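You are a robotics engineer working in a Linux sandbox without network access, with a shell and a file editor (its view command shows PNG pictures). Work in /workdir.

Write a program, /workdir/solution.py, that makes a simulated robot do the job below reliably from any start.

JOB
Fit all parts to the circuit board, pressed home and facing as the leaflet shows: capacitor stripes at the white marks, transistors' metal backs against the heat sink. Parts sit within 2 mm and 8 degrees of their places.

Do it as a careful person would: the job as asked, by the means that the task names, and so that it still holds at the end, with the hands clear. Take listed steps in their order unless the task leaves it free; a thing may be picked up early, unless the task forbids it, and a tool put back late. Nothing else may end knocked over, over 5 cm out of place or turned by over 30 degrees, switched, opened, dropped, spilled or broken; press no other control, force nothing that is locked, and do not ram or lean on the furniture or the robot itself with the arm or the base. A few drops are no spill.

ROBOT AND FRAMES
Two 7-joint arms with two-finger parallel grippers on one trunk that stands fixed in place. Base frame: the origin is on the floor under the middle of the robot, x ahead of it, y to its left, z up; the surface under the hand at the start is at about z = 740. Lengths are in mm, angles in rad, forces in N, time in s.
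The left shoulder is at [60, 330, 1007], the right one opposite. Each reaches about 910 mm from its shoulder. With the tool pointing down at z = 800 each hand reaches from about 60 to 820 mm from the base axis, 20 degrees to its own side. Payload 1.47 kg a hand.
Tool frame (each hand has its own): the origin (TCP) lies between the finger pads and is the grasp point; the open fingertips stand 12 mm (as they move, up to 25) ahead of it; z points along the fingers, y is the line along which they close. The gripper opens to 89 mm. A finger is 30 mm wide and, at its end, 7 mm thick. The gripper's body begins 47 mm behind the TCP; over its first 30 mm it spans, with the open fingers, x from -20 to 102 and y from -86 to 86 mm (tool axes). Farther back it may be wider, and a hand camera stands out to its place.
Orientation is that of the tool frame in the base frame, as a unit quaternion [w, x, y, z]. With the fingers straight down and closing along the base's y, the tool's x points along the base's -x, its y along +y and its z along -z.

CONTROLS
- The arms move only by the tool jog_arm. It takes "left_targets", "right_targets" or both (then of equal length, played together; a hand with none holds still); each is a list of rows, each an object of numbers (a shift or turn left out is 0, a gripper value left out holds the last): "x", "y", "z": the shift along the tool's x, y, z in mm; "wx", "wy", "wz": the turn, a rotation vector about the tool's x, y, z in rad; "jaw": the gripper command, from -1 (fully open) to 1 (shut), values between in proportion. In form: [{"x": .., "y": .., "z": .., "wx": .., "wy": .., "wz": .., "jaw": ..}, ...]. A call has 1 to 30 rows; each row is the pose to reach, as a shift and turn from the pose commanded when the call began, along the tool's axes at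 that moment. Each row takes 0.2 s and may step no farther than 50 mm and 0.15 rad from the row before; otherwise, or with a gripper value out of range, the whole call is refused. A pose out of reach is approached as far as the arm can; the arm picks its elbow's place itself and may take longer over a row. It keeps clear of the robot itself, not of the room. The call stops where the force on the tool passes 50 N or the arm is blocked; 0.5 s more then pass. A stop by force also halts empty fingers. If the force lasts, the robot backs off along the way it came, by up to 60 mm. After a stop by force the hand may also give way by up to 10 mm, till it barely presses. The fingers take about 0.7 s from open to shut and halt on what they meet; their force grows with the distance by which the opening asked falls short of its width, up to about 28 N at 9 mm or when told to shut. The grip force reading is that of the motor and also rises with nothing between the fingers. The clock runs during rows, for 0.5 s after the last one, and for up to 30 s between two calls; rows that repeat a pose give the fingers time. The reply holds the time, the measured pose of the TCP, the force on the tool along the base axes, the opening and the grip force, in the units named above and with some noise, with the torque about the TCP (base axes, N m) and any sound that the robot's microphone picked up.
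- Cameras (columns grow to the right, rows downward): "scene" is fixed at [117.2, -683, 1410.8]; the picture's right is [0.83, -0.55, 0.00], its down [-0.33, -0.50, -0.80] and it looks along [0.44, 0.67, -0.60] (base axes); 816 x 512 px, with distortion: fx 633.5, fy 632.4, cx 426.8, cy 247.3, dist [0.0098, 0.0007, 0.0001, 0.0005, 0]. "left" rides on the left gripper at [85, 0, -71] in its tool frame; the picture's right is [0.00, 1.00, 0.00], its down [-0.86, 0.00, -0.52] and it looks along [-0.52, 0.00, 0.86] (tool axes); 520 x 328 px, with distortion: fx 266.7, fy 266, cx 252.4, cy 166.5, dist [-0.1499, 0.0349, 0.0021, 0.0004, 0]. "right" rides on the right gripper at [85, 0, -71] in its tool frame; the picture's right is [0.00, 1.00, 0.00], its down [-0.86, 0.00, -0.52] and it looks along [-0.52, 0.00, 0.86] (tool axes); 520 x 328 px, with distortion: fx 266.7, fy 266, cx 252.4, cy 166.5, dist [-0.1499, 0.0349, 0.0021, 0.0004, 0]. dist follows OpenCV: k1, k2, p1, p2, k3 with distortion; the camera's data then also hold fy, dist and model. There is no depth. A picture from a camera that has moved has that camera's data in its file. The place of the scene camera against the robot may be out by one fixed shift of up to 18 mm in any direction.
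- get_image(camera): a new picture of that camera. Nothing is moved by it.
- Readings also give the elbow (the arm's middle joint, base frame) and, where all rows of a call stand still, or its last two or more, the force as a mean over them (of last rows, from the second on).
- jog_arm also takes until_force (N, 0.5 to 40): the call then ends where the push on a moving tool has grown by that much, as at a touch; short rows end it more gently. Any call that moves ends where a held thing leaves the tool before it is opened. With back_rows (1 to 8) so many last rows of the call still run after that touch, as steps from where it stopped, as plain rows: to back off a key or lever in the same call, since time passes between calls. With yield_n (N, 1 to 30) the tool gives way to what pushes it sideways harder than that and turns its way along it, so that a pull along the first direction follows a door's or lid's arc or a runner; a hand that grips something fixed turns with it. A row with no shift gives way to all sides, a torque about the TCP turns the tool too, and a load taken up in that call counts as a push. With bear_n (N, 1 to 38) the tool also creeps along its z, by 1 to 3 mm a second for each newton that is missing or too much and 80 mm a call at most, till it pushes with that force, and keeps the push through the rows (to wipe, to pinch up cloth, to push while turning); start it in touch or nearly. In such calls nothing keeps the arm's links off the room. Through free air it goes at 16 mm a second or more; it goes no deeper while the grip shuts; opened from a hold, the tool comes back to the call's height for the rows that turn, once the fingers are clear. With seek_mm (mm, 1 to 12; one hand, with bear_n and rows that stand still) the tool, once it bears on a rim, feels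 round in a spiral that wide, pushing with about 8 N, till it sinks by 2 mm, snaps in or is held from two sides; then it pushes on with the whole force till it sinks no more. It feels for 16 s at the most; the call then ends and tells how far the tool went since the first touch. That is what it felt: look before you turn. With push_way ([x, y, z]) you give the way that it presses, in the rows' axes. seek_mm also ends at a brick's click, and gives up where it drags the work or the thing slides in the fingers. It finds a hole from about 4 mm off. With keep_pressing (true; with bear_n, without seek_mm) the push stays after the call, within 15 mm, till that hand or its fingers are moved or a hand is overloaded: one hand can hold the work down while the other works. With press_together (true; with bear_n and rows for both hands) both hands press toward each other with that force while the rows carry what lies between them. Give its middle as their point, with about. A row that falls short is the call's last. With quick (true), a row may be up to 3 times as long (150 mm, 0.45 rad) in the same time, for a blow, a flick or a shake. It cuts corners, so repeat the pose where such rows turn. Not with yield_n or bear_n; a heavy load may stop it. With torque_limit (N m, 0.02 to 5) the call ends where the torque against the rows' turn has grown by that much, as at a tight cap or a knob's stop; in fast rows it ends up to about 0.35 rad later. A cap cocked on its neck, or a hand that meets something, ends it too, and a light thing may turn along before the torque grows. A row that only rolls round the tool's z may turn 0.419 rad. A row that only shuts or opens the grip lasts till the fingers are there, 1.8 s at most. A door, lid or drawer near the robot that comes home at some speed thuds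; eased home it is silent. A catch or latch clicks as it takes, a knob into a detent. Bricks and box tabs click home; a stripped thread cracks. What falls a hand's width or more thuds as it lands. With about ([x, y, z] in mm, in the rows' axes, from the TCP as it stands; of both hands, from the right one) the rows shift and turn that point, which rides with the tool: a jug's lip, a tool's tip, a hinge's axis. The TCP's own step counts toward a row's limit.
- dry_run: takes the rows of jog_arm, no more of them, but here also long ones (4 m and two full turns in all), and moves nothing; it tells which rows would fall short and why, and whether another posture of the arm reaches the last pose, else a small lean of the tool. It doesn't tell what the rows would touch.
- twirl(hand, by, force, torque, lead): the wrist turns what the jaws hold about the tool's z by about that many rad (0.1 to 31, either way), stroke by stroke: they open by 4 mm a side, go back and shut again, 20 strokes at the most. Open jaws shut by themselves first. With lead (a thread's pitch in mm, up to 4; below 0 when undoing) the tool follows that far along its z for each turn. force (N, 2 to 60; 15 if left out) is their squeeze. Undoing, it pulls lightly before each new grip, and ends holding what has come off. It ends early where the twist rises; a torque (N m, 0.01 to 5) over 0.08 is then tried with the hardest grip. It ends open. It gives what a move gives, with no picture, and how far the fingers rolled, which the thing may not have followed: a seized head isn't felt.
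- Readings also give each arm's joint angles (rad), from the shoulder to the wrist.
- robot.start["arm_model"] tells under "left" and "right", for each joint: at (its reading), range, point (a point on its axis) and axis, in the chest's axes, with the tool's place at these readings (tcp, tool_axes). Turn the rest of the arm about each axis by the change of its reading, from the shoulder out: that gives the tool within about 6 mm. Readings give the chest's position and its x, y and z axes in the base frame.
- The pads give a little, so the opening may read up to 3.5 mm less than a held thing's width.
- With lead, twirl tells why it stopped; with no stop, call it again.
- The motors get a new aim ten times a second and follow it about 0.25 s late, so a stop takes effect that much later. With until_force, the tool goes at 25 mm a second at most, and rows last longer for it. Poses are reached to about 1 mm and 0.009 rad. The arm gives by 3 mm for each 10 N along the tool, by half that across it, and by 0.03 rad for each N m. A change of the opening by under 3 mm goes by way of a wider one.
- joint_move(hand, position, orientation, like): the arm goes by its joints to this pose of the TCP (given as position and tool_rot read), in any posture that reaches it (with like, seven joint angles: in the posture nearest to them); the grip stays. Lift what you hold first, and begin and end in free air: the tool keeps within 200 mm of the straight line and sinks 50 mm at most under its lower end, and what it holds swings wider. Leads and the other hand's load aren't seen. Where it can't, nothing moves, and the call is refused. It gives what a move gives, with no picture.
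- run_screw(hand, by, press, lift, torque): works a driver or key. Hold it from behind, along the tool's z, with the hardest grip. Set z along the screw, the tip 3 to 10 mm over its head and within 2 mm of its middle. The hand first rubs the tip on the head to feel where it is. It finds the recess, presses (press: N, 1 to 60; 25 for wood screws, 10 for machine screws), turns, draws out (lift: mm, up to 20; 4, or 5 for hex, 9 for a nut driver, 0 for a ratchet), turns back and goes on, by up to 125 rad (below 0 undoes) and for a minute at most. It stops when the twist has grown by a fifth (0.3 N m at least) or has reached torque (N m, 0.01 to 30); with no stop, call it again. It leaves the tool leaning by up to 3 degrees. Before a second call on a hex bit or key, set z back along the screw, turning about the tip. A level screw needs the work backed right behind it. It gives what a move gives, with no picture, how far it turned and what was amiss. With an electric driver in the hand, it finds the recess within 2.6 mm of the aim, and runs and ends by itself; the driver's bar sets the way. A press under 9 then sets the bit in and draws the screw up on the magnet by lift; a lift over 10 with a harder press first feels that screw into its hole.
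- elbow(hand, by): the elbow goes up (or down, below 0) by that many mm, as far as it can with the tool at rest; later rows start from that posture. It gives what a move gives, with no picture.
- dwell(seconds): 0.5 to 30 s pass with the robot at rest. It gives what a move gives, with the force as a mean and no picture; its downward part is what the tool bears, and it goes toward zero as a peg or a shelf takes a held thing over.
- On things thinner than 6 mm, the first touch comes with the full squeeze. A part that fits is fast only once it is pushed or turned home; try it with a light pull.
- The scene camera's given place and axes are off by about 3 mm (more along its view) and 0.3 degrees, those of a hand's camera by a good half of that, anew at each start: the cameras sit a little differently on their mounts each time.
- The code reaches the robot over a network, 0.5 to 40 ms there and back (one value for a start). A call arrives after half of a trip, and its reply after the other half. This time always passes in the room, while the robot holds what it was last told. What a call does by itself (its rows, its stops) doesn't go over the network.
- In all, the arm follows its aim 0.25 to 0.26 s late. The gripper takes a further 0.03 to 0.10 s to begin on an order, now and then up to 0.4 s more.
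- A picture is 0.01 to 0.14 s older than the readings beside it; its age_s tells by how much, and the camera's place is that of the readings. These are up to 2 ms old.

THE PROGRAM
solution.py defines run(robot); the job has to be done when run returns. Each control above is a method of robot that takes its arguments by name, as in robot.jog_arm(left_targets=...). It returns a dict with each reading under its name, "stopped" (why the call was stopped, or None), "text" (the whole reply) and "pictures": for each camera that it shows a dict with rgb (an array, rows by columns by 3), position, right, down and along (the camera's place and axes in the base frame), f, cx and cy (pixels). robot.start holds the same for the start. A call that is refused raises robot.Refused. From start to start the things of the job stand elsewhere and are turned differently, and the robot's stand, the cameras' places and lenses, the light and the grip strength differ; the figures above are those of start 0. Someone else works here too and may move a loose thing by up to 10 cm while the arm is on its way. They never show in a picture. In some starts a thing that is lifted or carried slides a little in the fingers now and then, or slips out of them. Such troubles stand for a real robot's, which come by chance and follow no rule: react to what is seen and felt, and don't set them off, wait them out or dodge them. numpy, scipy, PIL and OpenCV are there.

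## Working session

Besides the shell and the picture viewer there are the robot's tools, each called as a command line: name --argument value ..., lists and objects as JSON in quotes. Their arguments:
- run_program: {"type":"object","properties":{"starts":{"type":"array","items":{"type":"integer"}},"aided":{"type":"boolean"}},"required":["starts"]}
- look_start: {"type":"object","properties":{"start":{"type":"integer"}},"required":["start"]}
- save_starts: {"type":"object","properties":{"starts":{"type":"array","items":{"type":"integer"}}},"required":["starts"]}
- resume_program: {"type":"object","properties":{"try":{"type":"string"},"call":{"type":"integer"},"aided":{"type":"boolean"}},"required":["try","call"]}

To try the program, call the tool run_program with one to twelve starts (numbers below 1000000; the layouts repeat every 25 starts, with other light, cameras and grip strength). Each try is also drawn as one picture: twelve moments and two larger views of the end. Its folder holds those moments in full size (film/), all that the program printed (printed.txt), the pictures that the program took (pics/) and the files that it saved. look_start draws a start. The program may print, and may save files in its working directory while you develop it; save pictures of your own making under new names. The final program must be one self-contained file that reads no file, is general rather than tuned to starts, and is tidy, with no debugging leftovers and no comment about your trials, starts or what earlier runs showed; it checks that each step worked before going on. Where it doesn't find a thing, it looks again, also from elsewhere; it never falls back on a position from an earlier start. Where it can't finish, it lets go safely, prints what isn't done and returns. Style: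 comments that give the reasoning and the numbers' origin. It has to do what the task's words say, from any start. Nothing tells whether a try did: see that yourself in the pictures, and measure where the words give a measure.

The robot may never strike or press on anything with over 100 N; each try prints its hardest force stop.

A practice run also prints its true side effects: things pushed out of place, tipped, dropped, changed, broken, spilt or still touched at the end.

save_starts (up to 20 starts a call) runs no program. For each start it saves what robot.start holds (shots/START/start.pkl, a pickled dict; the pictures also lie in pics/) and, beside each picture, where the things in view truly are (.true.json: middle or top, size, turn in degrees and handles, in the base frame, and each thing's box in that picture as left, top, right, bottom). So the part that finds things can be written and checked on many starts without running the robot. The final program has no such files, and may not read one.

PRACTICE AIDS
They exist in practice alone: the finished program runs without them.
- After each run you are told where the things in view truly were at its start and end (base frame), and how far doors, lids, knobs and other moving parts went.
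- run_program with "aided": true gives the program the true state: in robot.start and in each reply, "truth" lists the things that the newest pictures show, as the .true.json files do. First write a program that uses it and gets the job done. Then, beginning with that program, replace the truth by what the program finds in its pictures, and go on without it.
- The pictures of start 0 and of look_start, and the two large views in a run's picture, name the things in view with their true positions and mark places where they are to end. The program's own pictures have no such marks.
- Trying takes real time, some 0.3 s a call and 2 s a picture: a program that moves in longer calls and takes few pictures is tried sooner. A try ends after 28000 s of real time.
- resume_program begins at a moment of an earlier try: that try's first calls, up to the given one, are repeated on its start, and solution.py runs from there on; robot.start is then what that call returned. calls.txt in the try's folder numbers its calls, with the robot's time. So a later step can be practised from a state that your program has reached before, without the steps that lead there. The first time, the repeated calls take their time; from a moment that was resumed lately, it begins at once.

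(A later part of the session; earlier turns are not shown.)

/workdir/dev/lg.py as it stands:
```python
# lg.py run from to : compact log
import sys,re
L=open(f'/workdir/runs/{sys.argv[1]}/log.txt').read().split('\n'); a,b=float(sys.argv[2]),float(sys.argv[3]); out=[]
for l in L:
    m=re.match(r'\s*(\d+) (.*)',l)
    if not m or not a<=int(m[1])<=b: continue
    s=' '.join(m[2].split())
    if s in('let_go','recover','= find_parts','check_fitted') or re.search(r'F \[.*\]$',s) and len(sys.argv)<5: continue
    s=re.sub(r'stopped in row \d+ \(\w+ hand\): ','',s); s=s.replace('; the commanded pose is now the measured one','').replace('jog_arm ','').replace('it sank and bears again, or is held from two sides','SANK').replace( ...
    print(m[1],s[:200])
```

```bash
cd /workdir; python3 dev/lg.py 021_start36 690 1130 all | cut -c1-150 | grep -v "^[0-9]* \(st \|look_at\|search\|found\)" | head -90; cat dev/x_e1.py dev/x_e2.py
```

```text
692 #428 left F [-0.6, 0.0, 0.0] M [0.04, 0.0, 0.03] 12 seek w 24.4 [-1.9 39.9 1 ] heard: snap SANK
692 press_home True [0.1 -0.1 1 ] 0.8deg
705 board_movement [-0.5 0 ] -0.25deg m0.8 v0.62 check_fitted [([495.0, 11.0], -90.0)]
705 locate capacitor q1.54 c1.95[1.4 2.3 2.1] o0.54 lead307 d[-0.4 -0.2 0.2] 3.4deg ERR[-0.4 -0 0.4] yaw-3 tilt0(1)
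705 there q1.51 c1.97[1.4 2.3 2.1] o0.53 lead0 d[-0.3 -0.1 0.1] 2.5deg
705 fill ######## capacitor3 cpu 33 real 467 call 437
717 locate orange fuse q1.51 c2.53[2.3 2.5 2.6] o0.53 lead605 d[0 -0.8 0.1] 179.9deg ERR[0.1 -0.2 0.9] yaw0 tilt1(87)
717 locate capacitor q1.40 c1.93[1.9 1.8 2 ] o0.49 lead293 d[-1 -0.8 1.9] 1.0deg ERR[1.4 -0.7 0.6] yaw3 tilt2(0)
717 pick_up right w25.0 cost0.7 z[0 -0 -1] y[-1 -0.3 0 ] tip[0 -0 3.3] lean2
725 close_on width 24.9 of 25.0 off [0.4 -0 0.4]
726 #451 right F [-0.1, -1.3, -0.4] w 24.9 [55.8 -214.6 -5.2] FORCE
730 #453 right F [-4.9, -1.3, 6.7] w 31.0 [52.3 -214.6 1.8] FORCE
738 SETBACK it could not be lifted
747 locate orange fuse q1.61 c2.53[2 2.7 2.4] o0.56 lead344 d[-0.5 0.5 -0.6] 179.9deg ERR[-0.5 0.3 0.2] yaw-0 tilt-0(87)
747 locate capacitor q1.25 c2.02[2.2 1.9 1.9] o0.44 lead215 d[-0.8 0.3 0.4] 2.7deg ERR[0.3 -0.1 0.4] yaw1 tilt0(0)
747 pick_up right w25.0 cost0.6 z[0 0 -1] y[0.9 -0.5 0 ] tip[0 0 3.3] lean0
757 close_on width 24.6 of 25.0 off [0.5 -0.8 -1.1]
758 #470 right F [-3.3, 0.6, 5.7] w 24.6 [54.1 -214.6 -4.4] FORCE
761 #472 right F [0.7, -1.1, 1.9] w 31.9 [57.7 -214.5 1.8] FORCE
768 #475 right F [-6.4, -1.9, 7.2] w 31.5 [49.9 -214.3 -0.2] FORCE
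774 SETBACK it could not be lifted
782 locate orange fuse q1.64 c2.54[2.5 2.5 2.5] o0.57 lead571 d[-0.6 -0.8 0.6] 0.9deg ERR[-0 -0.5 0.8] yaw-0 tilt1(87)
782 locate capacitor q1.43 c2.08[1.9 2.1 2.2] o0.50 lead158 d[-2 -1.2 2.4] 4.7deg ERR[-0.2 -0.6 0.9] yaw-3 tilt0(0)
782 pick_up right w25.0 cost1.7 z[0.2 0.1 -1 ] y[0.5 -0.9 0 ] tip[1.4 0.8 10 ] lean15
794 close_on width 24.9 of 25.0 off [-0.7 -1.4 0.5]
795 #492 right F [-4.1, -2.9, 3.6] w 24.9 [52.6 -214.9 -6.5] FORCE
798 #494 right F [-11.6, -7.6, 14.4] w 28.5 [45.7 -214.1 5.2] FORCE
806 #497 right F [8.9, -0.8, -7.8] w 26.5 [53.3 -216.1 11.1] FORCE
815 SETBACK it could not be lifted
835 locate orange fuse q1.59 c2.54[2.2 2.6 2.5] o0.56 lead417 d[-0.2 -0.5 -0.4] 2.4deg ERR[-0.2 -1 0.6] yaw0 tilt3(87)
835 locate capacitor q1.34 c2.07[2.1 1.9 2.1] o0.47 lead279 d[0.1 -0.4 -0.1] 2.5deg ERR[0.2 -0.7 0.4] yaw1 tilt2(0)
835 pick_up right w25.0 cost0.6 z[0 -0 -1] y[0.9 0.5 -0 ] tip[0 -0 3.3] lean2
847 close_on width 24.5 of 25.0 off [-0.2 0.4 -0.5]
848 #522 right F [-6.1, 1.8, 15.4] w 24.5 [53.3 -216.2 -6.9] FORCE
852 #524 right F [-3.3, 0.0, 3.1] w 30.8 [50.3 -217.1 0.3] FORCE
858 SETBACK it could not be lifted
866 locate orange fuse q1.76 c2.53[2.4 2.4 2.6] o0.62 lead606 d[-0.4 -0.3 0.7] 1.9deg ERR[0.3 -0.3 1.2] yaw-1 tilt1(87)
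866 locate capacitor q1.49 c1.95[1.7 2.1 2 ] o0.52 lead202 d[-1.1 -0.3 -2.1] 1.7deg ERR[0.1 -0.1 0.7] yaw0 tilt1(0)
866 pick_up right w25.0 cost0.6 z[0 -0 -1] y[1 0 0] tip[0 -0 3.3] lean1
878 close_on width 24.9 of 25.0 off [-0.1 0.4 -0.1]
878 #541 right F [-2.4, -0.9, 0.2] w 24.9 [52.1 -216.3 -6.7] FORCE
882 #543 right F [-4.7, -0.4, 4.4] w 32.2 [48.1 -216.1 0.3] FORCE
888 SETBACK it could not be lifted
897 locate orange fuse q1.82 c2.64[2.6 2.7 2.4] o0.64 lead424 d[-0.7 -0.3 -0.5] 179.4deg ERR[-0.4 -0.5 0.6] yaw-0 tilt1(87)
897 locate capacitor q1.37 c2.11[2 1.9 2.3] o0.48 lead180 d[-0.2 0.7 0.7] 1.7deg ERR[-0.4 -0 0.5] yaw2 tilt0(0)
897 pick_up right w25.0 cost0.6 z[0 0 -1] y[0.9 -0.5 0 ] tip[0 0 3.3] lean0
908 close_on width 24.9 of 25.0 off [-0.3 -0.3 -0.9]
908 #560 right F [3.5, -0.6, -4.4] w 24.9 [51.6 -216.5 -5.8] FORCE
913 #562 DROP [array([36., -211., 3])] [88.4, 1.0] the force on the tool changed
913 SETBACK it slipped out of the fingers
914 #563 right F [0.1, 0.7, -0.5] w 0.2 [32.1 -209.3 48.3] the force on the tool passed its limit at 50 N (the readings are from after the stop)
931 locate orange fuse q1.70 c2.64[2.7 2.5 2.6] o0.59 lead512 d[-0.9 -1.5 0.1] 0.7deg ERR[-0.3 -0 0.7] yaw-0 tilt1(87)
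931 locate capacitor q1.40 c2.16[1.9 2.3 2.3] o0.49 lead118 d[-0.3 0.7 -0.5] 3.0deg ERR[-0.4 -0 0.6] yaw-5 tilt1(0)
931 pick_up right w25.0 cost0.6 z[0 -0 -1] y[1 0.3 0 ] tip[0 -0 3.3] lean1
944 close_on width 24.5 of 25.0 off [-0.5 0.4 -1 ]
944 #585 right F [-3.2, -0.8, 1.8] w 24.5 [50.2 -217.2 -6.2] FORCE
948 #587 right F [-4.1, 0.5, 3.0] w 31.8 [46.4 -217.4 -0.5] FORCE
954 SETBACK it could not be lifted
962 locate orange fuse q1.65 c2.67[2.6 2.6 2.6] o0.58 lead476 d[-0.1 0.1 0.3] 178.5deg ERR[-0.4 0.1 1 ] yaw-1 tilt1(87)
962 locate capacitor q1.26 c2.01[1.9 1.9 2.2] o0.44 lead209 d[0.3 -0.1 1.1] 3.6deg ERR[0.6 -0.3 1.3] yaw-1 tilt1(0)
962 pick_up right w25.0 cost0.6 z[0 0 -1] y[0.9 -0.5 0 ] tip[0 0 3.3] lean1
973 close_on width 24.8 of 25.0 off [-0.3 -0.6 -0 ]
974 #604 right F [-10.5, -0.7, 8.2] w 24.8 [50.5 -217 -4.5] FORCE
977 #606 right F [3.1, -0.2, 2.1] w 32.3 [54.5 -217.9 2.1] FORCE
983 #609 right F [-4.9, -2.5, 8.1] w 32.6 [46.7 -217.5 1.6] FORCE
991 SETBACK it could not be lifted
1001 locate orange fuse q1.69 c2.51[2.5 2.3 2.5] o0.59 lead391 d[0.2 -1 -1.1] 177.6deg ERR[-0.2 -0.9 0.3] yaw1 tilt6(87)
1001 locate capacitor q1.29 c2.03[2 2 2.1] o0.45 lead326 d[0.5 0.2 -0.5] 2.1deg ERR[1.1 -1.3 0.9] yaw-0 tilt1(0)
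1001 pick_up right w25.0 cost0.8 z[0 -0 -1] y[0.7 0.7 0 ] tip[0 -0 3.3] lean1
1014 close_on width 24.7 of 25.0 off [0.5 1.1 0.7]
1015 #626 right F [0.9, 1.7, 0.6] w 24.7 [51.3 -218.4 -6.3] FORCE
1019 #628 right F [-3.9, -0.1, 4.8] w 30.3 [50.1 -219.5 4.7] FORCE
1026 SETBACK it could not be lifted
1034 locate orange fuse q1.72 c2.56[2.6 2.4 2.6] o0.60 lead522 d[0.2 0.4 0.9] 5.4deg ERR[0 -0.5 0.8] yaw0 tilt1(87)
1034 locate capacitor q1.33 c2.02[1.6 2.1 2.3] o0.47 lead104 d[-0.1 0.4 1.7] 4.7deg ERR[0.6 -0 1.1] yaw-4 tilt1(0)
1034 pick_up right w25.0 cost1.7 z[0.2 0.1 -1 ] y[0.5 -0.9 0 ] tip[1.4 0.8 10 ] lean15
1045 close_on width 24.8 of 25.0 off [-1.4 -1.5 -0.7]
1046 #645 right F [-1.4, 2.1, -0.5] w 24.8 [50.2 -218.3 -5.9] FORCE
1051 #647 DROP [array([56., -229., 3])] [88.4, 0.1] the force on the tool changed
1051 SETBACK it slipped out of the fingers
1071 locate orange fuse q1.80 c2.63[2.5 2.7 2.5] o0.63 lead403 d[-0 -0.1 -0.4] 1.1deg ERR[0 -0.6 0.4] yaw0 tilt2(87)
1071 locate capacitor q1.26 c2.05[1.9 1.8 2.3] o0.44 lead247 d[0.4 0.5 0.2] 3.0deg ERR[-0 0.4 0.9] yaw2 tilt1(0)
1071 pick_up right w25.0 cost0.6 z[0 0 -1] y[0.9 -0.5 0 ] tip[0 0 3.3] lean1
1083 close_on width 24.8 of 25.0 off [0.4 -0.3 -0.9]
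1084 #669 right F [-6.0, 0.0, 3.7] w 24.8 [51.1 -217.3 -6.3] FORCE
1088 #671 DROP [array([37., -213., 3])] [88.4, 3.5] the force on the tool changed
1088 SETBACK it slipped out of the fingers
1112 locate orange fuse q1.70 c2.55[2.6 2.5 2.2] o0.59 lead433 d[0.4 -0.6 0.7] 1.9deg ERR[-0.6 -1.2 1 ] yaw0 tilt0(87)
1112 locate capacitor q1.34 c2.20[1.9 2.3 2.2] o0.47 lead81 d[0.2 0.1 0.1] 2.5deg ERR[0.6 -0.2 1.1] yaw-1 tilt1(0)
1112 pick_up right w25.0 cost0.6 z[0 -0 -1] y[1 0.3 0 ] tip[0 -0 3.3] lean1
def wanted(num,kind,home):
    if num==11: return kind.name=='capacitor' and home is kind.homes[0]
    return kind.name in('relay','yellow fuse','orange fuse','logic card')
LIMIT=900; REAL=1700
_pf=pull_free
def pull_free(arm):
    if D.num!=11: return _pf(arm)
    kind=arm.held.kind; z0=arm.tool[2,3]
    def rep(t): L(t,'dz',round(arm.tool[2,3]-z0,1),'F',arm.reading('force'),'M',arm.reading('moment'),'w',arm.width,true_now(arm,kind),D.cell.readings['stopped'])
    rep('held')
    arm.nudge(16*Z,step=2,until_force=8); rep('lift8')
    up=lambda:(arm.tool[2,:3]).tolist()
    def swing(key,a,n):
        return [{key:float(x)} for x in np.r_[np.linspace(0,a,n+1)[1:],np.linspace(a,-a,2*n+1)[1:],np.linspace(-a,0,n+1)[1:]]]
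    arm.jog([{}]*10,bear_n=10,push_way=up()); rep('pull10')
    for key,a in (('wz',0.15),('wx',0.12),('wy',0.12),('wz',0.4),('wx',0.3),('wy',0.3),('wz',0.8)):
        if arm.tool[2,3]-z0>30: break
        rows=swing(key,a,6); kw={}
        if key!='wz': kw['about']=(arm.grip[:3,3]).tolist()
        arm.jog(rows,bear_n=10,push_way=up(),**kw); rep(f'{key}{a}')
    raise RuntimeError('end')
def wanted(num,kind,home): return kind.name=='capacitor' and home is kind.homes[0]
LIMIT=400; REAL=900
def pull_free(arm):
    kind=arm.held.kind; T0=arm.tool; foot=(arm.tool@arm.grip)[:3,3]
    def rep(t): L(t,'d',(arm.tool-T0)[:3,3].round(1),'F',arm.reading('force'),'M',arm.reading('moment'),'w',arm.width,true_now(arm,kind))
    def go(T,n=3):
        arm.slide(T,3,rest=n)
    def regrip():
        held=arm.held; arm.held=None; arm.set_width(34); go(T0); go(T0); arm.set_width(0); arm.held=held
        arm.jog([{}]*8,yield_n=1); rep('regripped')
    try:
        rep('held'); arm.jog([{}]*8,yield_n=1); rep('relaxed'); T1=arm.tool
        for k in range(1,7):
            arm.jog([{'z':-2.0}]*3); rep(f'up{2*k}')
        regrip(); 
        arm.jog([{'z':-3.0}]*3); rep('up3')
        for a in (0.15,0.15,0.15,0.15,-0.15*6,-0.3):
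            n=int(np.ceil(abs(a)/0.08)); arm.jog([{'wz':a*(k+1)/n} for k in range(n)]+[{'wz':a}]*2); rep(f'wz{a}')
        regrip()
        for key in ('wx','wy'):
          for s in (1,-1):
            # about the foot's rim, so that the pins are levered up
            side=np.array([0,-s*12.5,0]) if key=='wx' else np.array([s*12.5,0,0])
            ab=(inv(arm.tool)@np.r_[foot,1])[:3]-side
            for k in range(5):
                arm.jog([{key:s*0.04},{key:s*0.08},{key:s*0.08}],about=ab.tolist()); rep(f'{key}{s*0.08*(k+1):.2f}')
            regrip()
    except Setback as e: L('ended',e)
    raise RuntimeError('end')
```

```bash
cd /workdir; python3 dev/lg.py 021_start31 405 450 all | cut -c1-150;  python3 dev/lg.py 021_start36 1900 2030 all | cut -c1-150 | grep -v "^[0-9]* \(st \|look_at\|search\|found\)" | head -30;  python3 dev/lg.py 021_start49 790 1260 all | cut -c1-150 | grep -v "^[0-9]* \(st \|look_at\|search\|found\)" | head -70
```

```text
412 fit_in_hand q1.68 c2.53[2.3 2.8 1.9 2.5] o0.59 lead613 d[-0.8 -0.3 -1.2] 0.2deg w20.3 y[-1 0 0]
412 inspect ERR[-0.1 0.7 2.3] yaw-0 tilt-1(65)
412 press_home left lean1
415 #251 joint_move left F [-0.6, 0.9, -1.9] w 20.0 [-34.8 213.1 87.8]
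417 #252 joint_move left F [0.8, 0.1, -0.8] w 20.0 [-41.5 220.4 87.1]
419 #253 joint_move left F [-0.3, 0.5, -1.9] w 20.0 [55 -0.9 51.4]
421 #254 left F [-1.5, 2.7, 2.8] w 20.0 [55.4 1 15.8]
422 #255 left F [1.9, -2.5, 3.8] w 20.0 [54.6 -0.8 13 ]
424 #256 left F [2.4, -1.6, -1.0] w 20.0 [54 -0.8 13.2] FORCE
425 #257 left F [2.7, -0.8, 0.7] w 20.0 [53.1 -0.1 14.7] FORCE
425 press_home True [1.1 -0.1 14.7] 0.3deg
429 press_on
430 #260 joint_move left F [-0.3, -0.9, -0.1] w 28.4 [47.6 -0.5 127.9]
432 #261 left F [0.4, 0.1, 0.2] w 0.0 [47.8 -0.2 127.9]
434 #262 left F [0.2, -0.3, -0.7] w 0.0 [48.2 -0.1 80.5]
436 #263 left F [-0.1, 0.1, 0.7] w 0.0 [49.1 0.2 70.4]
438 #264 left F [0.0, 1.1, -0.4] w 0.0 [48.6 1 122.1]
438 look_at heat sink [51 0 32] z[0 -0 1]
1902 #1128 left F [-1.2, -0.2, -0.1] M [0.1, -0.01, -0.02] 12 seek w 1.6 [-50.3 4.6 8.9] SANK
1904 #1129 left F [-2.3, 0.4, 11.8] M [0.06, 0.11, 0.03] 11 w 1.6 [-50 4.4 9 ]
1906 #1130 left F [-0.6, 1.1, 20.1] M [0.09, 0.09, -0.07] 18 w 1.6 [-50 4.5 8.9]
1908 #1131 left F [-0.3, 1.0, 25.7] M [0.13, 0.07, -0.02] 25 w 1.6 [-50 4.4 8.9]
1910 #1132 left F [-0.4, -0.1, 31.8] M [0.26, 0.05, -0.03] 32 w 1.6 [-50 4.4 8.9]
1912 #1133 left F [-0.2, -0.1, 0.9] w 1.6 [-50 4.4 9 ] FORCE
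1913 #1134 left F [-0.6, -0.1, -0.9] w 1.6 [-49.9 4.4 9 ] FORCE
1913 press_home True [0.1 2.4 0.5] 2.8deg
1917 press_on
1918 #1137 joint_move left F [0.4, -0.8, -0.2] w 9.8 [-53 5.9 112 ]
1919 #1138 left F [0.4, -1.0, -0.4] w 0.0 [-53 5.7 111.8]
1921 #1139 left F [-0.1, -0.5, -0.1] w 0.0 [-54.2 5.4 65.4]
1923 #1140 left F [0.5, -0.3, 1.1] w 0.0 [-53.9 4.7 62.3] FORCE
1925 #1141 left F [0.1, 0.1, 9.2] M [-0.06, -0.01, 0.03] 11 w 0.0 [-51.5 2.6 58.5] heard: snap
1926 #1142 left F [0.7, 0.7, 16.9] M [0.04, -0.06, 0.05] 18 w 0.0 [-49.6 2.3 57.6]
1928 #1143 left F [0.2, 0.2, 0.2] w 0.0 [-53 4.5 98.4]
1938 board_movement [-0.5 0 ] -0.25deg m0.8 v0.46 check_fitted [([493.0, 8.0], -90.0)]
1938 locate logic card q1.53 c1.32[1.6 -0.4 1.8] o0.53 lead239 d[-0.4 0.3 -0.6] 0.8deg ERR[1.2 2.2 -0.6] yaw0 tilt1(0)
1938 there q1.51 c1.28[1.6 -0.5 1.8] o0.53 lead0 d[-0.2 0.2 -0.4] 0.9deg
1938 fill ######## capacitor3 cpu 65 real 1316 call 1150
1948 locate capacitor q1.35 c2.10[2.3 1.8 2.1] o0.47 lead275 d[0.3 1.2 -0.6] 9.3deg ERR[4.5 3.7 0.7] yaw4 tilt1(0)
1948 pick_up right w25.0 cost0.6 z[0 0 -1] y[0.9 -0.5 0 ] tip[0 0 3.3] lean1
1957 close_on width 25.1 of 25.0 off [0.3 -0.8 -0.1]
1958 #1164 right F [-6.8, 2.0, 5.1] w 25.1 [55.9 -212.4 -5.9] FORCE
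1962 #1166 right F [-5.5, 0.2, 4.2] w 31.7 [52.3 -212.6 -0.6] FORCE
1968 #1169 DROP [array([41., -207., 3])] [88.8, 2.9] the force on the tool changed
1968 SETBACK it slipped out of the fingers
1989 locate capacitor q1.53 c2.13[2.3 2.1 1.9] o0.53 lead131 d[-0.3 -0 -0.1] 6.1deg ERR[3.5 3.9 0.7] yaw-3 tilt1(0)
1989 pick_up right w25.0 cost0.6 z[0 -0 -1] y[-0.9 -0.5 0 ] tip[0 -0 3.3] lean1
1998 close_on width 24.9 of 25.0 off [0 -0.7 -1.1]
794 board_movement [0 0] 0.00deg m0.0 v0.60 check_fitted [([445.0, 61.0], -90.0)]
794 locate capacitor q1.60 c1.75[2.2 1.3 1.7] o0.56 lead217 d[-0.1 -0 -0.5] 1.7deg ERR[-0.1 0.1 -0.4] yaw1 tilt1(0)
794 there q1.60 c1.74[2.2 1.3 1.7] o0.56 lead0 d[-0.1 -0 -0.4] 0.7deg
794 fill ######## capacitor3 cpu 58 real 510 call 486
806 locate capacitor q1.37 c2.32[2.5 2.4 1.7] o0.48 lead70 d[-0.3 1.5 -5.2] 0.8deg ERR[-0 -0.4 0.4] yaw3 tilt1(1)
806 pick_up left w25.0 cost0.6 z[0 0 -1] y[0.9 -0.5 0 ] tip[0 0 3.3] lean2
819 close_on width 24.9 of 25.0 off [0.2 -0.6 -0.2]
820 #501 left F [0.9, -0.5, -1.2] w 24.9 [59.1 -165.9 -5.6] FORCE
825 #503 DROP [array([46., -161., 3])] [5.3, 88.8] the force on the tool changed
825 SETBACK it slipped out of the fingers
848 locate capacitor q1.39 c1.94[2.4 2 1.4] o0.49 lead252 d[-0.1 0.1 -0.6] 3.7deg ERR[0 0.5 0.3] yaw2 tilt-0(1)
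848 pick_up left w25.0 cost0.6 z[0 -0 -1] y[1 0 0] tip[0 -0 3.3] lean1
861 close_on width 24.9 of 25.0 off [-0.4 -0.3 -0.3]
862 #527 left F [0.7, 0.2, 0.9] w 24.9 [59.3 -165.5 -5.8] FORCE
866 #529 DROP [array([52., -168., 3])] [0.0, 88.8] the force on the tool changed
866 SETBACK it slipped out of the fingers
890 locate capacitor q1.45 c2.19[2.4 2 2 ] o0.51 lead286 d[0.1 -0 -0.6] 2.5deg ERR[-0.1 0.6 0.3] yaw-1 tilt-1(1)
890 pick_up left w25.0 cost0.6 z[0 -0 -1] y[1 0 0] tip[0 -0 3.3] lean0
903 close_on width 24.7 of 25.0 off [-0.4 -0.6 -0 ]
904 #552 left F [0.6, -0.6, 0.4] w 24.7 [59.1 -165.4 -5.9] FORCE
908 #554 DROP [array([52., -167., 3])] [0.0, 88.8] the force on the tool changed
908 SETBACK it slipped out of the fingers
930 locate capacitor q1.37 c2.04[1.8 1.9 2.4] o0.48 lead289 d[-0.4 -0.1 -0.1] 1.8deg ERR[0.1 -0.1 0.4] yaw0 tilt-0(1)
930 pick_up left w25.0 cost0.6 z[0 -0 -1] y[1 0 0] tip[0 -0 3.3] lean1
942 close_on width 24.8 of 25.0 off [-0.6 -0 -0.4]
943 #577 left F [1.4, -0.4, 0.3] w 24.8 [59.4 -164.9 -5.7] FORCE
948 #579 DROP [array([53., -167., 3])] [0.0, 88.8] the force on the tool changed
948 SETBACK it slipped out of the fingers
966 locate capacitor q1.35 c2.20[1.8 2.3 2.4] o0.47 lead285 d[-0.4 0.2 -0.2] 3.3deg ERR[-0.4 0.4 0.8] yaw3 tilt1(1)
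966 pick_up left w25.0 cost0.6 z[0 -0 -1] y[1 0.3 0 ] tip[0 -0 3.3] lean2
978 close_on width 25.1 of 25.0 off [-0.1 -0.5 0.7]
978 #602 left F [-0.4, 0.5, 0.4] w 25.1 [58.3 -164.1 -5.4] FORCE
983 #604 DROP [array([53., -167., 3])] [0.1, 88.8] the force on the tool changed
983 SETBACK it slipped out of the fingers
1007 locate capacitor q1.61 c2.38[2.1 2.5 2.4] o0.56 lead189 d[-0.1 0.2 -0.1] 2.4deg ERR[-0.1 -0.1 0.7] yaw-3 tilt1(3)
1007 pick_up left w25.0 cost0.6 z[0 -0 -1] y[1 0 0] tip[0 -0 3.3] lean4
1019 close_on width 24.5 of 25.0 off [-0 -0.5 -0.6]
1020 #627 left F [1.9, -0.1, 0.1] w 24.5 [59 -165 -5.4] FORCE
1025 #629 DROP [array([45., -168., 3])] [1.7, 88.8] the force on the tool changed
1025 SETBACK it slipped out of the fingers
1044 locate capacitor q1.42 c1.88[1.2 2 2.4] o0.50 lead223 d[-1.2 -0.5 -0.6] 5.8deg ERR[-1.3 -0.3 0.3] yaw3 tilt2(3)
1044 pick_up right w25.0 cost0.7 z[0 -0 -1] y[0.9 0.5 -0 ] tip[0 -0 3.3] lean5
1054 close_on width 24.8 of 25.0 off [0.1 -2.3 -1.1]
1055 #652 right F [3.7, 0.8, -1.7] w 24.8 [57.1 -165.5 -5.9] FORCE
1059 #654 right F [-0.6, -0.7, 2.1] w 32.1 [53.3 -166.5 2 ] FORCE
1066 SETBACK it could not be lifted
1076 locate capacitor q1.33 c2.12[2 2.3 2 ] o0.47 lead401 d[0.9 0.9 -2.7] 11.6deg ERR[-0.3 -0 0.6] yaw-3 tilt-1(6)
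1076 pick_up left w25.0 cost0.6 z[0 0 -1] y[0.9 -0.5 0 ] tip[0 0 3.3] lean5
1090 close_on width 24.3 of 25.0 off [0.6 -0.5 -0.2]
1092 #672 left F [-1.0, 0.4, -0.2] w 24.3 [58.8 -165.1 -5.5] FORCE
1096 SETBACK it could not be lifted
1107 locate capacitor q1.38 c1.99[2.2 1.9 1.9] o0.48 lead331 d[0.2 -0.1 0.1] 6.9deg ERR[-0.1 -0.2 0.7] yaw4 tilt1(6)
1107 pick_up left w25.0 cost0.7 z[0 -0 -1] y[1 0 0] tip[0 -0 3.3] lean7
1120 close_on width 24.8 of 25.0 off [-0.2 -0.3 -0 ]
1121 #689 left F [0.7, -0.3, 0.0] w 24.8 [59 -165.9 -5.3] FORCE
1125 #691 DROP [array([51., -164., 3])] [0.1, 89.0] the force on the tool changed
1125 SETBACK it slipped out of the fingers
1147 locate capacitor q1.45 c2.24[2.4 2.3 1.9] o0.51 lead205 d[-0.3 -0 0.6] 2.3deg ERR[-0.1 0.2 1 ] yaw2 tilt-2(6)
1147 pick_up left w25.0 cost0.6 z[0 -0 -1] y[1 0 0] tip[0 -0 3.3] lean4
1159 close_on width 25.0 of 25.0 off [0.2 -0.3 -0.6]
1160 #714 left F [0.7, -1.1, 0.7] w 25.0 [59 -164.6 -5.1] FORCE
1164 #716 DROP [array([52., -163., 3])] [0.0, 89.0] the force on the tool changed
1164 SETBACK it slipped out of the fingers
1185 locate capacitor q1.45 c2.02[2.4 2.1 1.5] o0.51 lead407 d[-0.3 0.2 -0.3] 2.2deg ERR[-0.3 0.3 0.8] yaw1 tilt-1(4)
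1185 pick_up left w25.0 cost0.6 z[0 -0 -1] y[1 0 0] tip[0 -0 3.3] lean3
1198 close_on width 24.9 of 25.0 off [-0.1 -0.6 -0.5]
1199 #739 left F [0.6, 0.4, -1.0] w 24.9 [58.8 -164.3 -5.4] FORCE
1204 #741 DROP [array([52., -165., 3])] [0.0, 89.0] the force on the tool changed
1204 SETBACK it slipped out of the fingers
1226 locate capacitor q1.45 c1.93[2 1.7 2 ] o0.51 lead340 d[0.2 -0 -0.9] 3.2deg ERR[1.4 1.3 0.5] yaw-3 tilt-1(3)
```

```bash
cd /workdir; head -30 truth.txt | cut -c1-200; cat tr.py; for r in 017 018 019; do for d in runs/${r}_*; do echo == $d; grep -v "#[0-9]" $d/log.txt | grep -A60 " held " | cut -c1-210 | head -60; done; done
```

```text
--- start 0 16
capacitor          [605, -289, 776] [25, 25, 38] 0 0 [757, 795] 
capacitor          [701, -229, 753] [25, 25, 38] 135 90 [737, 768] 
capacitor          [714, -327, 759] [25, 25, 38] 110 180 [740, 778] 
choke coil         [402, -311, 759] [26, 16, 35] 99 93 [750, 767] 
circuit board fixt [545, -39, 766] [250, 160, 29] -90 0 [751, 780] 
heat sink          [682, 232, 761] [150, 20, 46] 74 104 [740, 781] 
logic card         [474, 146, 772] [36, 7, 33] -90 0 [756, 789] 
orange blade fuse  [409, -41, 755] [29, 9, 30] -73 87 [749, 760] 
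power transistor   [540, 142, 771] [16, 5, 33] -90 0 [755, 788] 
power transistor   [540, 190, 771] [16, 5, 33] 90 0 [755, 788] 
power transistor   [540, 238, 771] [16, 5, 33] -90 0 [755, 788] 
power transistor   [540, 286, 771] [16, 5, 33] -90 0 [755, 788] 
relay              [429, -176, 768] [28, 28, 34] -145 0 [751, 785] 
screw terminal     [363, 113, 758] [26, 14, 25] 5 90 [751, 765] 
screw terminal     [441, 12, 758] [26, 14, 25] -134 90 [751, 765] 
yellow blade fuse  [663, -302, 755] [29, 9, 30] 125 87 [749, 760] 
--- start 1 15
capacitor          [705, -339, 776] [25, 25, 38] 0 0 [757, 795] 
capacitor          [705, -279, 776] [25, 25, 38] -90 0 [757, 795] 
capacitor          [748, -496, 752] [25, 25, 38] 179 90 [738, 767] 
choke coil         [522, -338, 766] [26, 16, 35] 108 61 [748, 783] 
heat sink          [813, 139, 750] [150, 20, 46] -90 90 [740, 760] 
logic card         [574, 96, 772] [36, 7, 33] -90 0 [756, 789] 
orange blade fuse  [756, -238, 755] [29, 9, 30] 87 87 [749, 760] 
power transistor   [640, 92, 771] [16, 5, 33] -90 0 [755, 788] 
power transistor   [640, 140, 771] [16, 5, 33] 90 0 [755, 788] 
power transistor   [640, 188, 771] [16, 5, 33] -90 0 [755, 788] 
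power transistor   [640, 236, 771] [16, 5, 33] -90 0 [755, 788] 
relay              [765, -348, 768] [28, 28, 34] -18 0 [751, 785] 
import json,sys
for s in range(25):
    th={}
    best=None
    for c in ['scene','left','right']:
        d=json.load(open(f'shots/{s}/pics/000_{c}.true.json'))
        for t in d['things']:
            th[(t['name'],tuple(t['centre']))]=t
    print('--- start',s,len(th))
    for k,t in sorted(th.items()):
        print(f"{t['name'][:18]:18s}",[int(x) for x in t['centre']],[int(x) for x in t['size']],int(t['yaw']),t['tilt'],[int(x) for x in t['foot_top_z']], {k:v for k,v in t.items() if k not in ('name','centre','size','yaw','tilt','foot_top_z','box')} or '')
== runs/017_start0
== runs/017_start1
== runs/017_start10
== runs/017_start11
== runs/017_start12
== runs/017_start2
== runs/017_start3
== runs/017_start4
== runs/017_start5
== runs/017_start6
== runs/017_start7
== runs/017_start9
== runs/018_start10
== runs/018_start11
    33    held dz 0.0 F [-7.4, 0.6, 9.4] M [-0.12, 1.03, 0.03] w 24.8 TRUE [  55. -214.    6.] yaw-78.0 tilt0 fix[[0.0, 0.0, -4.0, -90.0, 0]] None
    34    lift8 dz 1.3 F [-4.7, 0.3, 7.2] M [-0.03, 0.99, 0.06] w 24.8 TRUE [  55. -214.    6.] yaw-78.0 tilt0 fix[[0.0, 0.0, -4.0, -90.0, 0]] stopped in row 2 (right hand): the force on the tool changed by as 
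    36    pull10 dz 17.0 F [3.1, 1.3, -8.6] M [0.27, -0.33, 0.05] w 24.8 TRUE [  53. -215.    6.] yaw-78.0 tilt0 fix[[-1.0, -1.0, -4.0, -90.0, 0]] None
    38    SETBACK it slipped out of the fingers
    38   recover 
    48    search capacitor 4 pictures 0.9
    48     found capacitor [  52. -215.   10.] q1.5 ERR[-0.6  0.4  0.9] yaw3 tilt1(0)
    48     look_at capacitor [  52. -215.   10.] z[-0.01 -0.02  1.  ]
    58      = locate orange fuse q1.72 c2.65[2.6 2.6 2.6] o0.60 lead472 d[-1.9 -1.3 -0.3] 179.9deg ERR[-0.5  0.2  0.3] yaw-0 tilt1(87)
    58      = locate capacitor q1.34 c2.17[1.9 2.2 2.3] o0.47 lead131 d[-0.3 -0.3 -0.8] 4.3deg ERR[-0.9  0.   0.1] yaw-1 tilt0(0)
    58   pick_up right w25.0 cost0.6 z[ 0.  0. -1.] y[ 0.3 -1.   0. ] tip[0.  0.  3.3] lean0
    65    = still_there True q1.10 c2.03[2.] o0.38 lead0
    71    = close_on width 24.8 of 25.0 off [ 0.1  0.5 -0.4]
    71    held dz 0.0 F [-3.0, 0.5, 5.2] M [0.28, 0.59, -0.17] w 24.8 TRUE [  53. -215.    6.] yaw-78.0 tilt0 fix[[-1.0, -1.0, -4.0, -90.0, 0]] None
    72    lift8 dz 1.4 F [-1.3, -1.2, 0.9] M [-0.36, -0.06, -0.15] w 24.8 TRUE [  53. -215.    6.] yaw-78.0 tilt0 fix[[-1.0, -1.0, -4.0, -90.0, 0]] stopped in row 1 (right hand): the force on the tool changed b
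    74    pull10 dz 18.6 F [3.9, -1.4, -6.8] M [0.38, -0.87, -0.14] w 24.8 TRUE [  52. -215.    6.] yaw-78.0 tilt0 fix[[-2.0, -1.0, -4.0, -90.0, 0]] None
    76    SETBACK it slipped out of the fingers
    76   recover 
    88    search capacitor 4 pictures 0.9
    88     found capacitor [  49. -216.   10.] q1.4 ERR[-0.2  0.2  0.8] yaw-0 tilt1(0)
    88     look_at capacitor [  49. -216.   10.] z[ 0.01 -0.02  1.  ]
    98      = locate orange fuse q1.85 c2.59[2.7 2.3 2.7] o0.65 lead1168 d[-4.3 -2.1  0.1] 0.8deg ERR[-0.8  0.1  0.4] yaw0 tilt0(87)
    98      = locate capacitor q1.39 c2.17[2.  2.1 2.3] o0.49 lead159 d[-0.4 -0.2 -0.7] 2.6deg ERR[-0.6 -0.2  0.1] yaw-1 tilt1(0)
    98   pick_up right w25.0 cost0.6 z[ 0.  0. -1.] y[ 0.9 -0.5  0. ] tip[0.  0.  3.3] lean1
   106    = still_there True q1.34 c1.97[2.] o0.47 lead0
   111    = close_on width 24.5 of 25.0 off [ 0.7  1.2 -1.4]
   111    held dz 0.0 F [-8.2, 1.3, 14.8] M [0.22, 1.51, -0.2] w 24.5 TRUE [  49. -216.    6.] yaw-78.0 tilt0 fix[[-4.0, -2.0, -4.0, -91.0, 0]] None
   112    lift8 dz 1.3 F [3.3, -4.3, 0.4] M [-0.36, -1.44, -0.06] w 25.1 TRUE [  49. -216.    6.] yaw-78.0 tilt0 fix[[-4.0, -2.0, -4.0, -91.0, 0]] stopped in row 1 (right hand): the force on the tool changed by
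   114    pull10 dz 21.2 F [-3.5, -1.1, -0.7] M [-0.22, 0.34, -0.11] w 24.4 TRUE [  47. -216.    6.] yaw-78.0 tilt1 fix[[-5.0, -2.0, -4.0, -91.0, 0]] None
   116    SETBACK it slipped out of the fingers
   116   recover 
   128    search capacitor 4 pictures 0.9
   128     found capacitor [  47. -216.   10.] q1.4 ERR[-0.3 -0.4  1.1] yaw1 tilt1(0)
   128     look_at capacitor [  47. -216.   10.] z[-0.02 -0.02  1.  ]
   138      = locate orange fuse q1.77 c2.66[2.6 2.7 2.3] o0.62 lead33 d[-2.1 -0.8  0.4] 1.0deg ERR[-0.9 -0.7  0.7] yaw1 tilt-0(87)
   138      = locate capacitor q1.19 c2.16[2.3 1.9 2.1] o0.42 lead281 d[ 0.   0.1 -0.4] 1.8deg ERR[-0.3 -0.3  0.6] yaw2 tilt1(0)
   138   pick_up right w25.0 cost0.6 z[ 0.  0. -1.] y[ 0.7 -0.7  0. ] tip[0.  0.  3.3] lean1
   145    = still_there True q1.02 c1.79[1.8] o0.36 lead0
   150    = close_on width 24.9 of 25.0 off [ 0.4  1.1 -1.2]
   150    held dz 0.0 F [4.4, -0.6, -0.2] M [0.1, -0.52, 0.05] w 24.9 TRUE [  47. -216.    6.] yaw-79.0 tilt0 fix[[-5.0, -2.0, -4.0, -91.0, 0]] None
   152    lift8 dz 1.2 F [4.8, -4.6, 1.1] M [-0.46, -0.78, 0.04] w 24.9 TRUE [  47. -216.    6.] yaw-79.0 tilt0 fix[[-5.0, -2.0, -4.0, -91.0, 0]] stopped in row 2 (right hand): the force on the tool changed by 
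   154    pull10 dz 16.1 F [-2.5, -2.0, 1.3] M [-0.36, 0.79, 0.07] w 24.9 TRUE [  45. -217.    6.] yaw-79.0 tilt0 fix[[-7.0, -2.0, -4.0, -91.0, 0]] None
   157    SETBACK it slipped out of the fingers
   157   recover 
   170    search capacitor 4 pictures 0.9
   170     found capacitor [  42. -217.   10.] q1.5 ERR[-0.5 -0.3  1. ] yaw2 tilt1(0)
   170     look_at capacitor [  42. -217.   10.] z[-0.01 -0.02  1.  ]
   180      = locate orange fuse q0.79 c2.16[1.7 2.5 1.5] o0.28 lead244 d[-4.6 -3.7  5.9] 26.5deg ERR[-1.  -1.9  4.7] yaw9 tilt-26(87)
   180      = locate capacitor q1.41 c2.09[1.8 2.  2.3] o0.49 lead264 d[ 0.4  0.3 -0.7] 2.9deg ERR[-0.   0.   0.3] yaw5 tilt2(0)
   180   pick_up right w25.0 cost0.7 z[ 0.  0. -1.] y[ 0.5 -0.9  0. ] tip[0.  0.  3.3] lean2
   190    = still_there True q0.80 c1.73[1.7] o0.28 lead0
   196    = close_on width 24.4 of 25.0 off [ 0.2  0.7 -1.4]
   196    held dz 0.0 F [3.7, -1.8, 0.6] M [0.22, 0.34, -0.1] w 24.4 TRUE [  43. -217.    6.] yaw-79.0 tilt0 fix[[-8.0, -3.0, -4.0, -91.0, 0]] None
   197    lift8 dz 1.1 F [0.7, -0.3, 1.7] M [0.28, 0.3, -0.12] w 24.4 TRUE [  43. -217.    6.] yaw-79.0 tilt0 fix[[-8.0, -3.0, -4.0, -91.0, 0]] stopped in row 1 (right hand): the force on the tool changed by as
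   199    pull10 dz 19.0 F [2.0, -1.3, -8.0] M [0.22, -0.81, -0.12] w 24.4 TRUE [  42. -217.    6.] yaw-79.0 tilt0 fix[[-8.0, -3.0, -4.0, -91.0, 0]] None
   201    SETBACK it slipped out of the fingers
   201   recover 
   213    search capacitor 4 pictures 0.9
   213     found capacitor [  40. -218.   10.] q1.5 ERR[-0.5  0.5  1. ] yaw2 tilt1(0)
   213     look_at capacitor [  40. -218.   10.] z[-0.   -0.02  1.  ]
== runs/018_start2
== runs/018_start3
== runs/018_start5
== runs/018_start6
== runs/018_start7
== runs/019_start11
    30    held d [0. 0. 0.] F [1.6, 3.9, 3.1] M [-0.02, 0.82, 0.04] w 24.4 TRUE [  54. -215.    6.] yaw-78.0 tilt0 fix[[-1.0, 0.0, -4.0, -90.0, 0]]
    32    relaxed d [ 0.1 -1.   2.2] F [-3.4, 3.1, 2.9] M [0.96, -0.86, 0.1] w 24.4 TRUE [  53. -215.    6.] yaw-78.0 tilt0 fix[[-1.0, -1.0, -4.0, -90.0, 0]]
    34    up2 d [ 0.1 -1.   4.2] F [2.1, 0.4, -4.1] M [-0.17, 0.01, 0.03] w 24.4 TRUE [  53. -215.    6.] yaw-78.0 tilt0 fix[[-1.0, -1.0, -4.0, -90.0, 0]]
    35    up4 d [-0.4 -0.4  6. ] F [-6.3, -1.9, -1.2] M [-0.03, 0.27, 0.04] w 24.4 TRUE [  53. -215.    6.] yaw-78.0 tilt0 fix[[-1.0, -1.0, -4.0, -90.0, 0]]
    36    up6 d [-0.6 -0.9  8.3] F [0.3, 0.9, -3.5] M [-0.14, 0.23, -0.08] w 24.4 TRUE [  53. -215.    6.] yaw-78.0 tilt0 fix[[-1.0, -1.0, -4.0, -90.0, 0]]
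    37    up8 d [-0.3 -0.7 10. ] F [5.7, 3.5, -8.7] M [0.24, -0.48, 0.05] w 24.4 TRUE [  53. -215.    6.] yaw-78.0 tilt0 fix[[-1.0, -1.0, -4.0, -90.0, 0]]
    38    up10 d [-0.4 -0.7 12.6] F [-2.3, 0.6, -1.7] M [-0.08, 0.28, -0.09] w 24.4 TRUE [  53. -215.    6.] yaw-78.0 tilt0 fix[[-1.0, -1.0, -4.0, -90.0, 0]]
    40    up12 d [ 0.2 -0.7 14. ] F [0.1, 0.1, -4.8] M [-0.12, 0.2, 0.03] w 23.9 TRUE [  53. -215.    6.] yaw-78.0 tilt0 fix[[-1.0, -1.0, -4.0, -90.0, 0]]
    48    regripped d [-2.5  0.3  2.2] F [-0.4, 0.1, 1.6] M [0.15, -0.26, 0.05] w 24.3 TRUE [  53. -215.    6.] yaw-78.0 tilt0 fix[[-2.0, -1.0, -4.0, -90.0, 0]]
    49    up3 d [-2.9  0.8  4.2] F [2.1, 1.5, -9.8] M [0.15, -0.12, -0.14] w 24.3 TRUE [  53. -216.    6.] yaw-78.0 tilt1 fix[[-2.0, -1.0, -4.0, -90.0, 0]]
    51    wz0.15 d [-2.   1.   4.6] F [-5.5, 0.3, -0.7] M [0.14, 0.11, -0.04] w 24.6 TRUE [  53. -216.    6.] yaw-78.0 tilt0 fix[[-1.0, -1.0, -4.0, -90.0, 0]]
    52    wz0.15 d [-1.6  0.8  5.6] F [3.3, 3.7, -4.5] M [0.07, -0.02, -0.11] w 24.6 TRUE [  53. -216.    6.] yaw-78.0 tilt0 fix[[-2.0, -1.0, -4.0, -90.0, 0]]
    53    wz0.15 d [-1.1  0.9  6.1] F [-6.3, -0.8, 3.7] M [0.26, -0.59, 0.05] w 24.4 TRUE [  52. -216.    6.] yaw-78.0 tilt0 fix[[-2.0, -2.0, -4.0, -90.0, 0]]
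    55    wz0.15 d [-0.8  0.9  5.5] F [-0.8, 2.1, 5.5] M [0.1, 0.88, -0.02] w 25.0 TRUE [  52. -216.    6.] yaw-78.0 tilt0 fix[[-2.0, -2.0, -4.0, -90.0, 0]]
    58    wz-0.8999999999999999 d [-4.3 -0.3  3.5] F [-4.5, -2.6, -2.1] M [-0.11, 0.17, 0.1] w 25.0 TRUE [  52. -216.    6.] yaw-78.0 tilt0 fix[[-2.0, -2.0, -4.0, -90.0, 0]]
    60    wz-0.3 d [-3.  -1.7  4.6] F [-6.9, -5.4, 3.9] M [-0.02, 0.46, -0.06] w 25.0 TRUE [  53. -216.    6.] yaw-78.0 tilt0 fix[[-1.0, -2.0, -4.0, -90.0, 0]]
    68    regripped d [-2.4  0.5  2.4] F [-1.3, 0.8, 0.7] M [-0.23, 0.28, 0.01] w 24.5 TRUE [  53. -216.    6.] yaw-78.0 tilt0 fix[[-1.0, -2.0, -4.0, -90.0, 0]]
    69    wx0.08 d [-2.8 -0.8  2.3] F [4.6, 2.4, -1.9] M [-0.17, 0.56, -0.13] w 25.4 TRUE [  53. -216.    6.] yaw-78.0 tilt2 fix[[-1.0, -2.0, -4.0, -90.0, 0]]
    70    wx0.16 d [-4.  -2.9  2.9] F [4.5, 2.7, -1.9] M [-0.22, 0.59, -0.14] w 25.9 TRUE [  53. -217.    7.] yaw-78.0 tilt5 fix[[-1.0, -2.0, -4.0, -90.0, 0]]
    72    wx0.24 d [-6.  -5.   3.2] F [4.6, 1.7, -1.3] M [-0.2, 0.62, -0.13] w 25.8 TRUE [  52. -218.    7.] yaw-77.0 tilt9 fix[[-1.0, -2.0, -4.0, -90.0, 0]]
    73    wx0.32 d [-7.8 -6.8  3.6] F [4.1, 2.2, -1.7] M [-0.06, 0.56, -0.15] w 25.8 TRUE [  51. -219.    8.] yaw-77.0 tilt13 fix[[-1.0, -2.0, -4.0, -90.0, 0]]
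    74    wx0.40 d [-10.2 -10.4   4.7] F [2.7, -0.1, -0.4] M [-0.03, 0.15, -0.12] w 25.0 TRUE [  50. -221.    9.] yaw-76.0 tilt21 fix[[-1.0, -2.0, -4.0, -90.0, 0]]
    82    regripped d [ 1.2 -2.3  3. ] F [-0.7, -0.2, 0.0] M [0.0, 0.03, 0.02] w 25.1 TRUE [  57. -219.   12.] yaw-91.0 tilt14 fix[[-1.0, -2.0, -4.0, -90.0, 0]]
    83    wx-0.08 d [ 3.1 -0.   3.4] F [-0.4, -0.5, 0.3] M [0.0, 0.0, 0.03] w 25.1 TRUE [  58. -218.   13.] yaw-91.0 tilt15 fix[[-1.0, -2.0, -4.0, -90.0, 0]]
    84    wx-0.16 d [5.3 1.4 4.2] F [0.4, -0.9, -0.8] M [-0.01, -0.02, 0.02] w 25.1 TRUE [  60. -217.   14.] yaw-91.0 tilt17 fix[[-1.0, -2.0, -4.0, -90.0, 0]]
    85    wx-0.24 d [6.8 4.7 5.4] F [-0.5, -0.2, -0.5] M [-0.04, 0.0, 0.02] w 25.1 TRUE [  60. -215.   15.] yaw-91.0 tilt19 fix[[-1.0, -2.0, -4.0, -90.0, 0]]
    86    wx-0.32 d [8.7 6.8 5.1] F [-1.3, -0.1, 0.1] M [0.0, 0.01, 0.01] w 25.1 TRUE [  62. -213.   15.] yaw-91.0 tilt23 fix[[-1.0, -2.0, -4.0, -90.0, 0]]
    88    wx-0.40 d [11.2  8.7  6.1] F [0.8, -0.6, 0.1] M [0.03, 0.0, 0.03] w 25.1 TRUE [  63. -212.   16.] yaw-91.0 tilt27 fix[[-1.0, -2.0, -4.0, -90.0, 0]]
    95    regripped d [ 0.5  0.4 -0.3] F [0.3, -0.3, -0.5] M [0.05, 0.0, 0.0] w 24.5 TRUE [  61. -221.   11.] yaw-88.0 tilt36 fix[[-1.0, -2.0, -4.0, -90.0, 0]]
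    96    wy0.08 d [-0.7  2.4  1.3] F [-0.7, -0.6, -0.3] M [0.0, -0.02, -0.02] w 24.5 TRUE [  61. -219.   14.] yaw-86.0 tilt31 fix[[-1.0, -2.0, -4.0, -90.0, 0]]
    98    wy0.16 d [-2.2  4.3  1.8] F [0.5, -0.4, 0.5] M [0.0, 0.03, 0.01] w 24.5 TRUE [  59. -218.   15.] yaw-85.0 tilt27 fix[[-1.0, -2.0, -4.0, -90.0, 0]]
    99    wy0.24 d [-4.2  5.3  2.2] F [-0.6, 0.7, 0.2] M [0.02, -0.02, -0.04] w 24.5 TRUE [  58. -217.   17.] yaw-84.0 tilt22 fix[[-1.0, -2.0, -4.0, -90.0, 0]]
   100    wy0.32 d [-6.3  7.2  2.4] F [0.0, -0.2, 0.3] M [0.0, 0.02, 0.01] w 24.5 TRUE [  56. -216.   18.] yaw-83.0 tilt17 fix[[-1.0, -2.0, -4.0, -90.0, 0]]
   101    wy0.40 d [-8.3  9.2  1.8] F [0.2, -0.5, -0.8] M [-0.02, -0.01, -0.01] w 24.5 TRUE [  55. -215.   19.] yaw-82.0 tilt13 fix[[-1.0, -2.0, -4.0, -90.0, 0]]
   109    regripped d [ 0.2 -0.7  0.6] F [-0.3, -0.5, 0.4] M [-0.01, 0.0, 0.03] w 15.8 TRUE [  70. -236.    6.] yaw50.0 tilt90 fix[[-1.0, -2.0, -4.0, -90.0, 0]]
   110    wy-0.08 d [ 2.6 -2.2  2.5] F [0.9, 0.1, 2.2] M [-0.03, -0.08, 0.02] w 15.7 TRUE [  72. -237.    6.] yaw56.0 tilt93 fix[[-1.0, -2.0, -4.0, -90.0, 0]]
   112    wy-0.16 d [ 3.9 -3.4  4.1] F [-0.1, 1.7, 2.9] M [-0.04, -0.16, 0.06] w 15.7 TRUE [  72. -237.    7.] yaw61.0 tilt94 fix[[-1.0, -2.0, -4.0, -90.0, 0]]
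   113    ended it slipped out of the fingers
Traceback (most recent call last):
  File "solution.py", line 2312, in run
    try: _run(robot)
         ~~~~^^^^^^^
  File "solution.py", line 2178, in run
    todo = [(kind, home, reason) for kind, home, _ in todo if (reason := fill(cell, kind, home))]
                                                                         ~~~~^^^^^^^^^^^^^^^^^^
  File "solution.py", line 2331, in fill
    r=f(cell,kind,home); D.setbacks.append(f'[{kind.name}: {r}]'); return None
  File "solution.py", line 2210, in w
    try: r=f(*a,**k)
           ~^^^^^^^^
  File "solution.py", line 2155, in fill
    fit_part(plan, part)
    ~~~~~~~~^^^^^^^^^^^^
  File "solution.py", line 2092, in fit_part
    pick_up(arm, part, grasp)
    ~~~~~~~^^^^^^^^^^^^^^^^^^
  File "solution.py", line 2210, in w
    try: r=f(*a,**k)
           ~^^^^^^^^
  File "solution.py", line 1905, in pick_up
```

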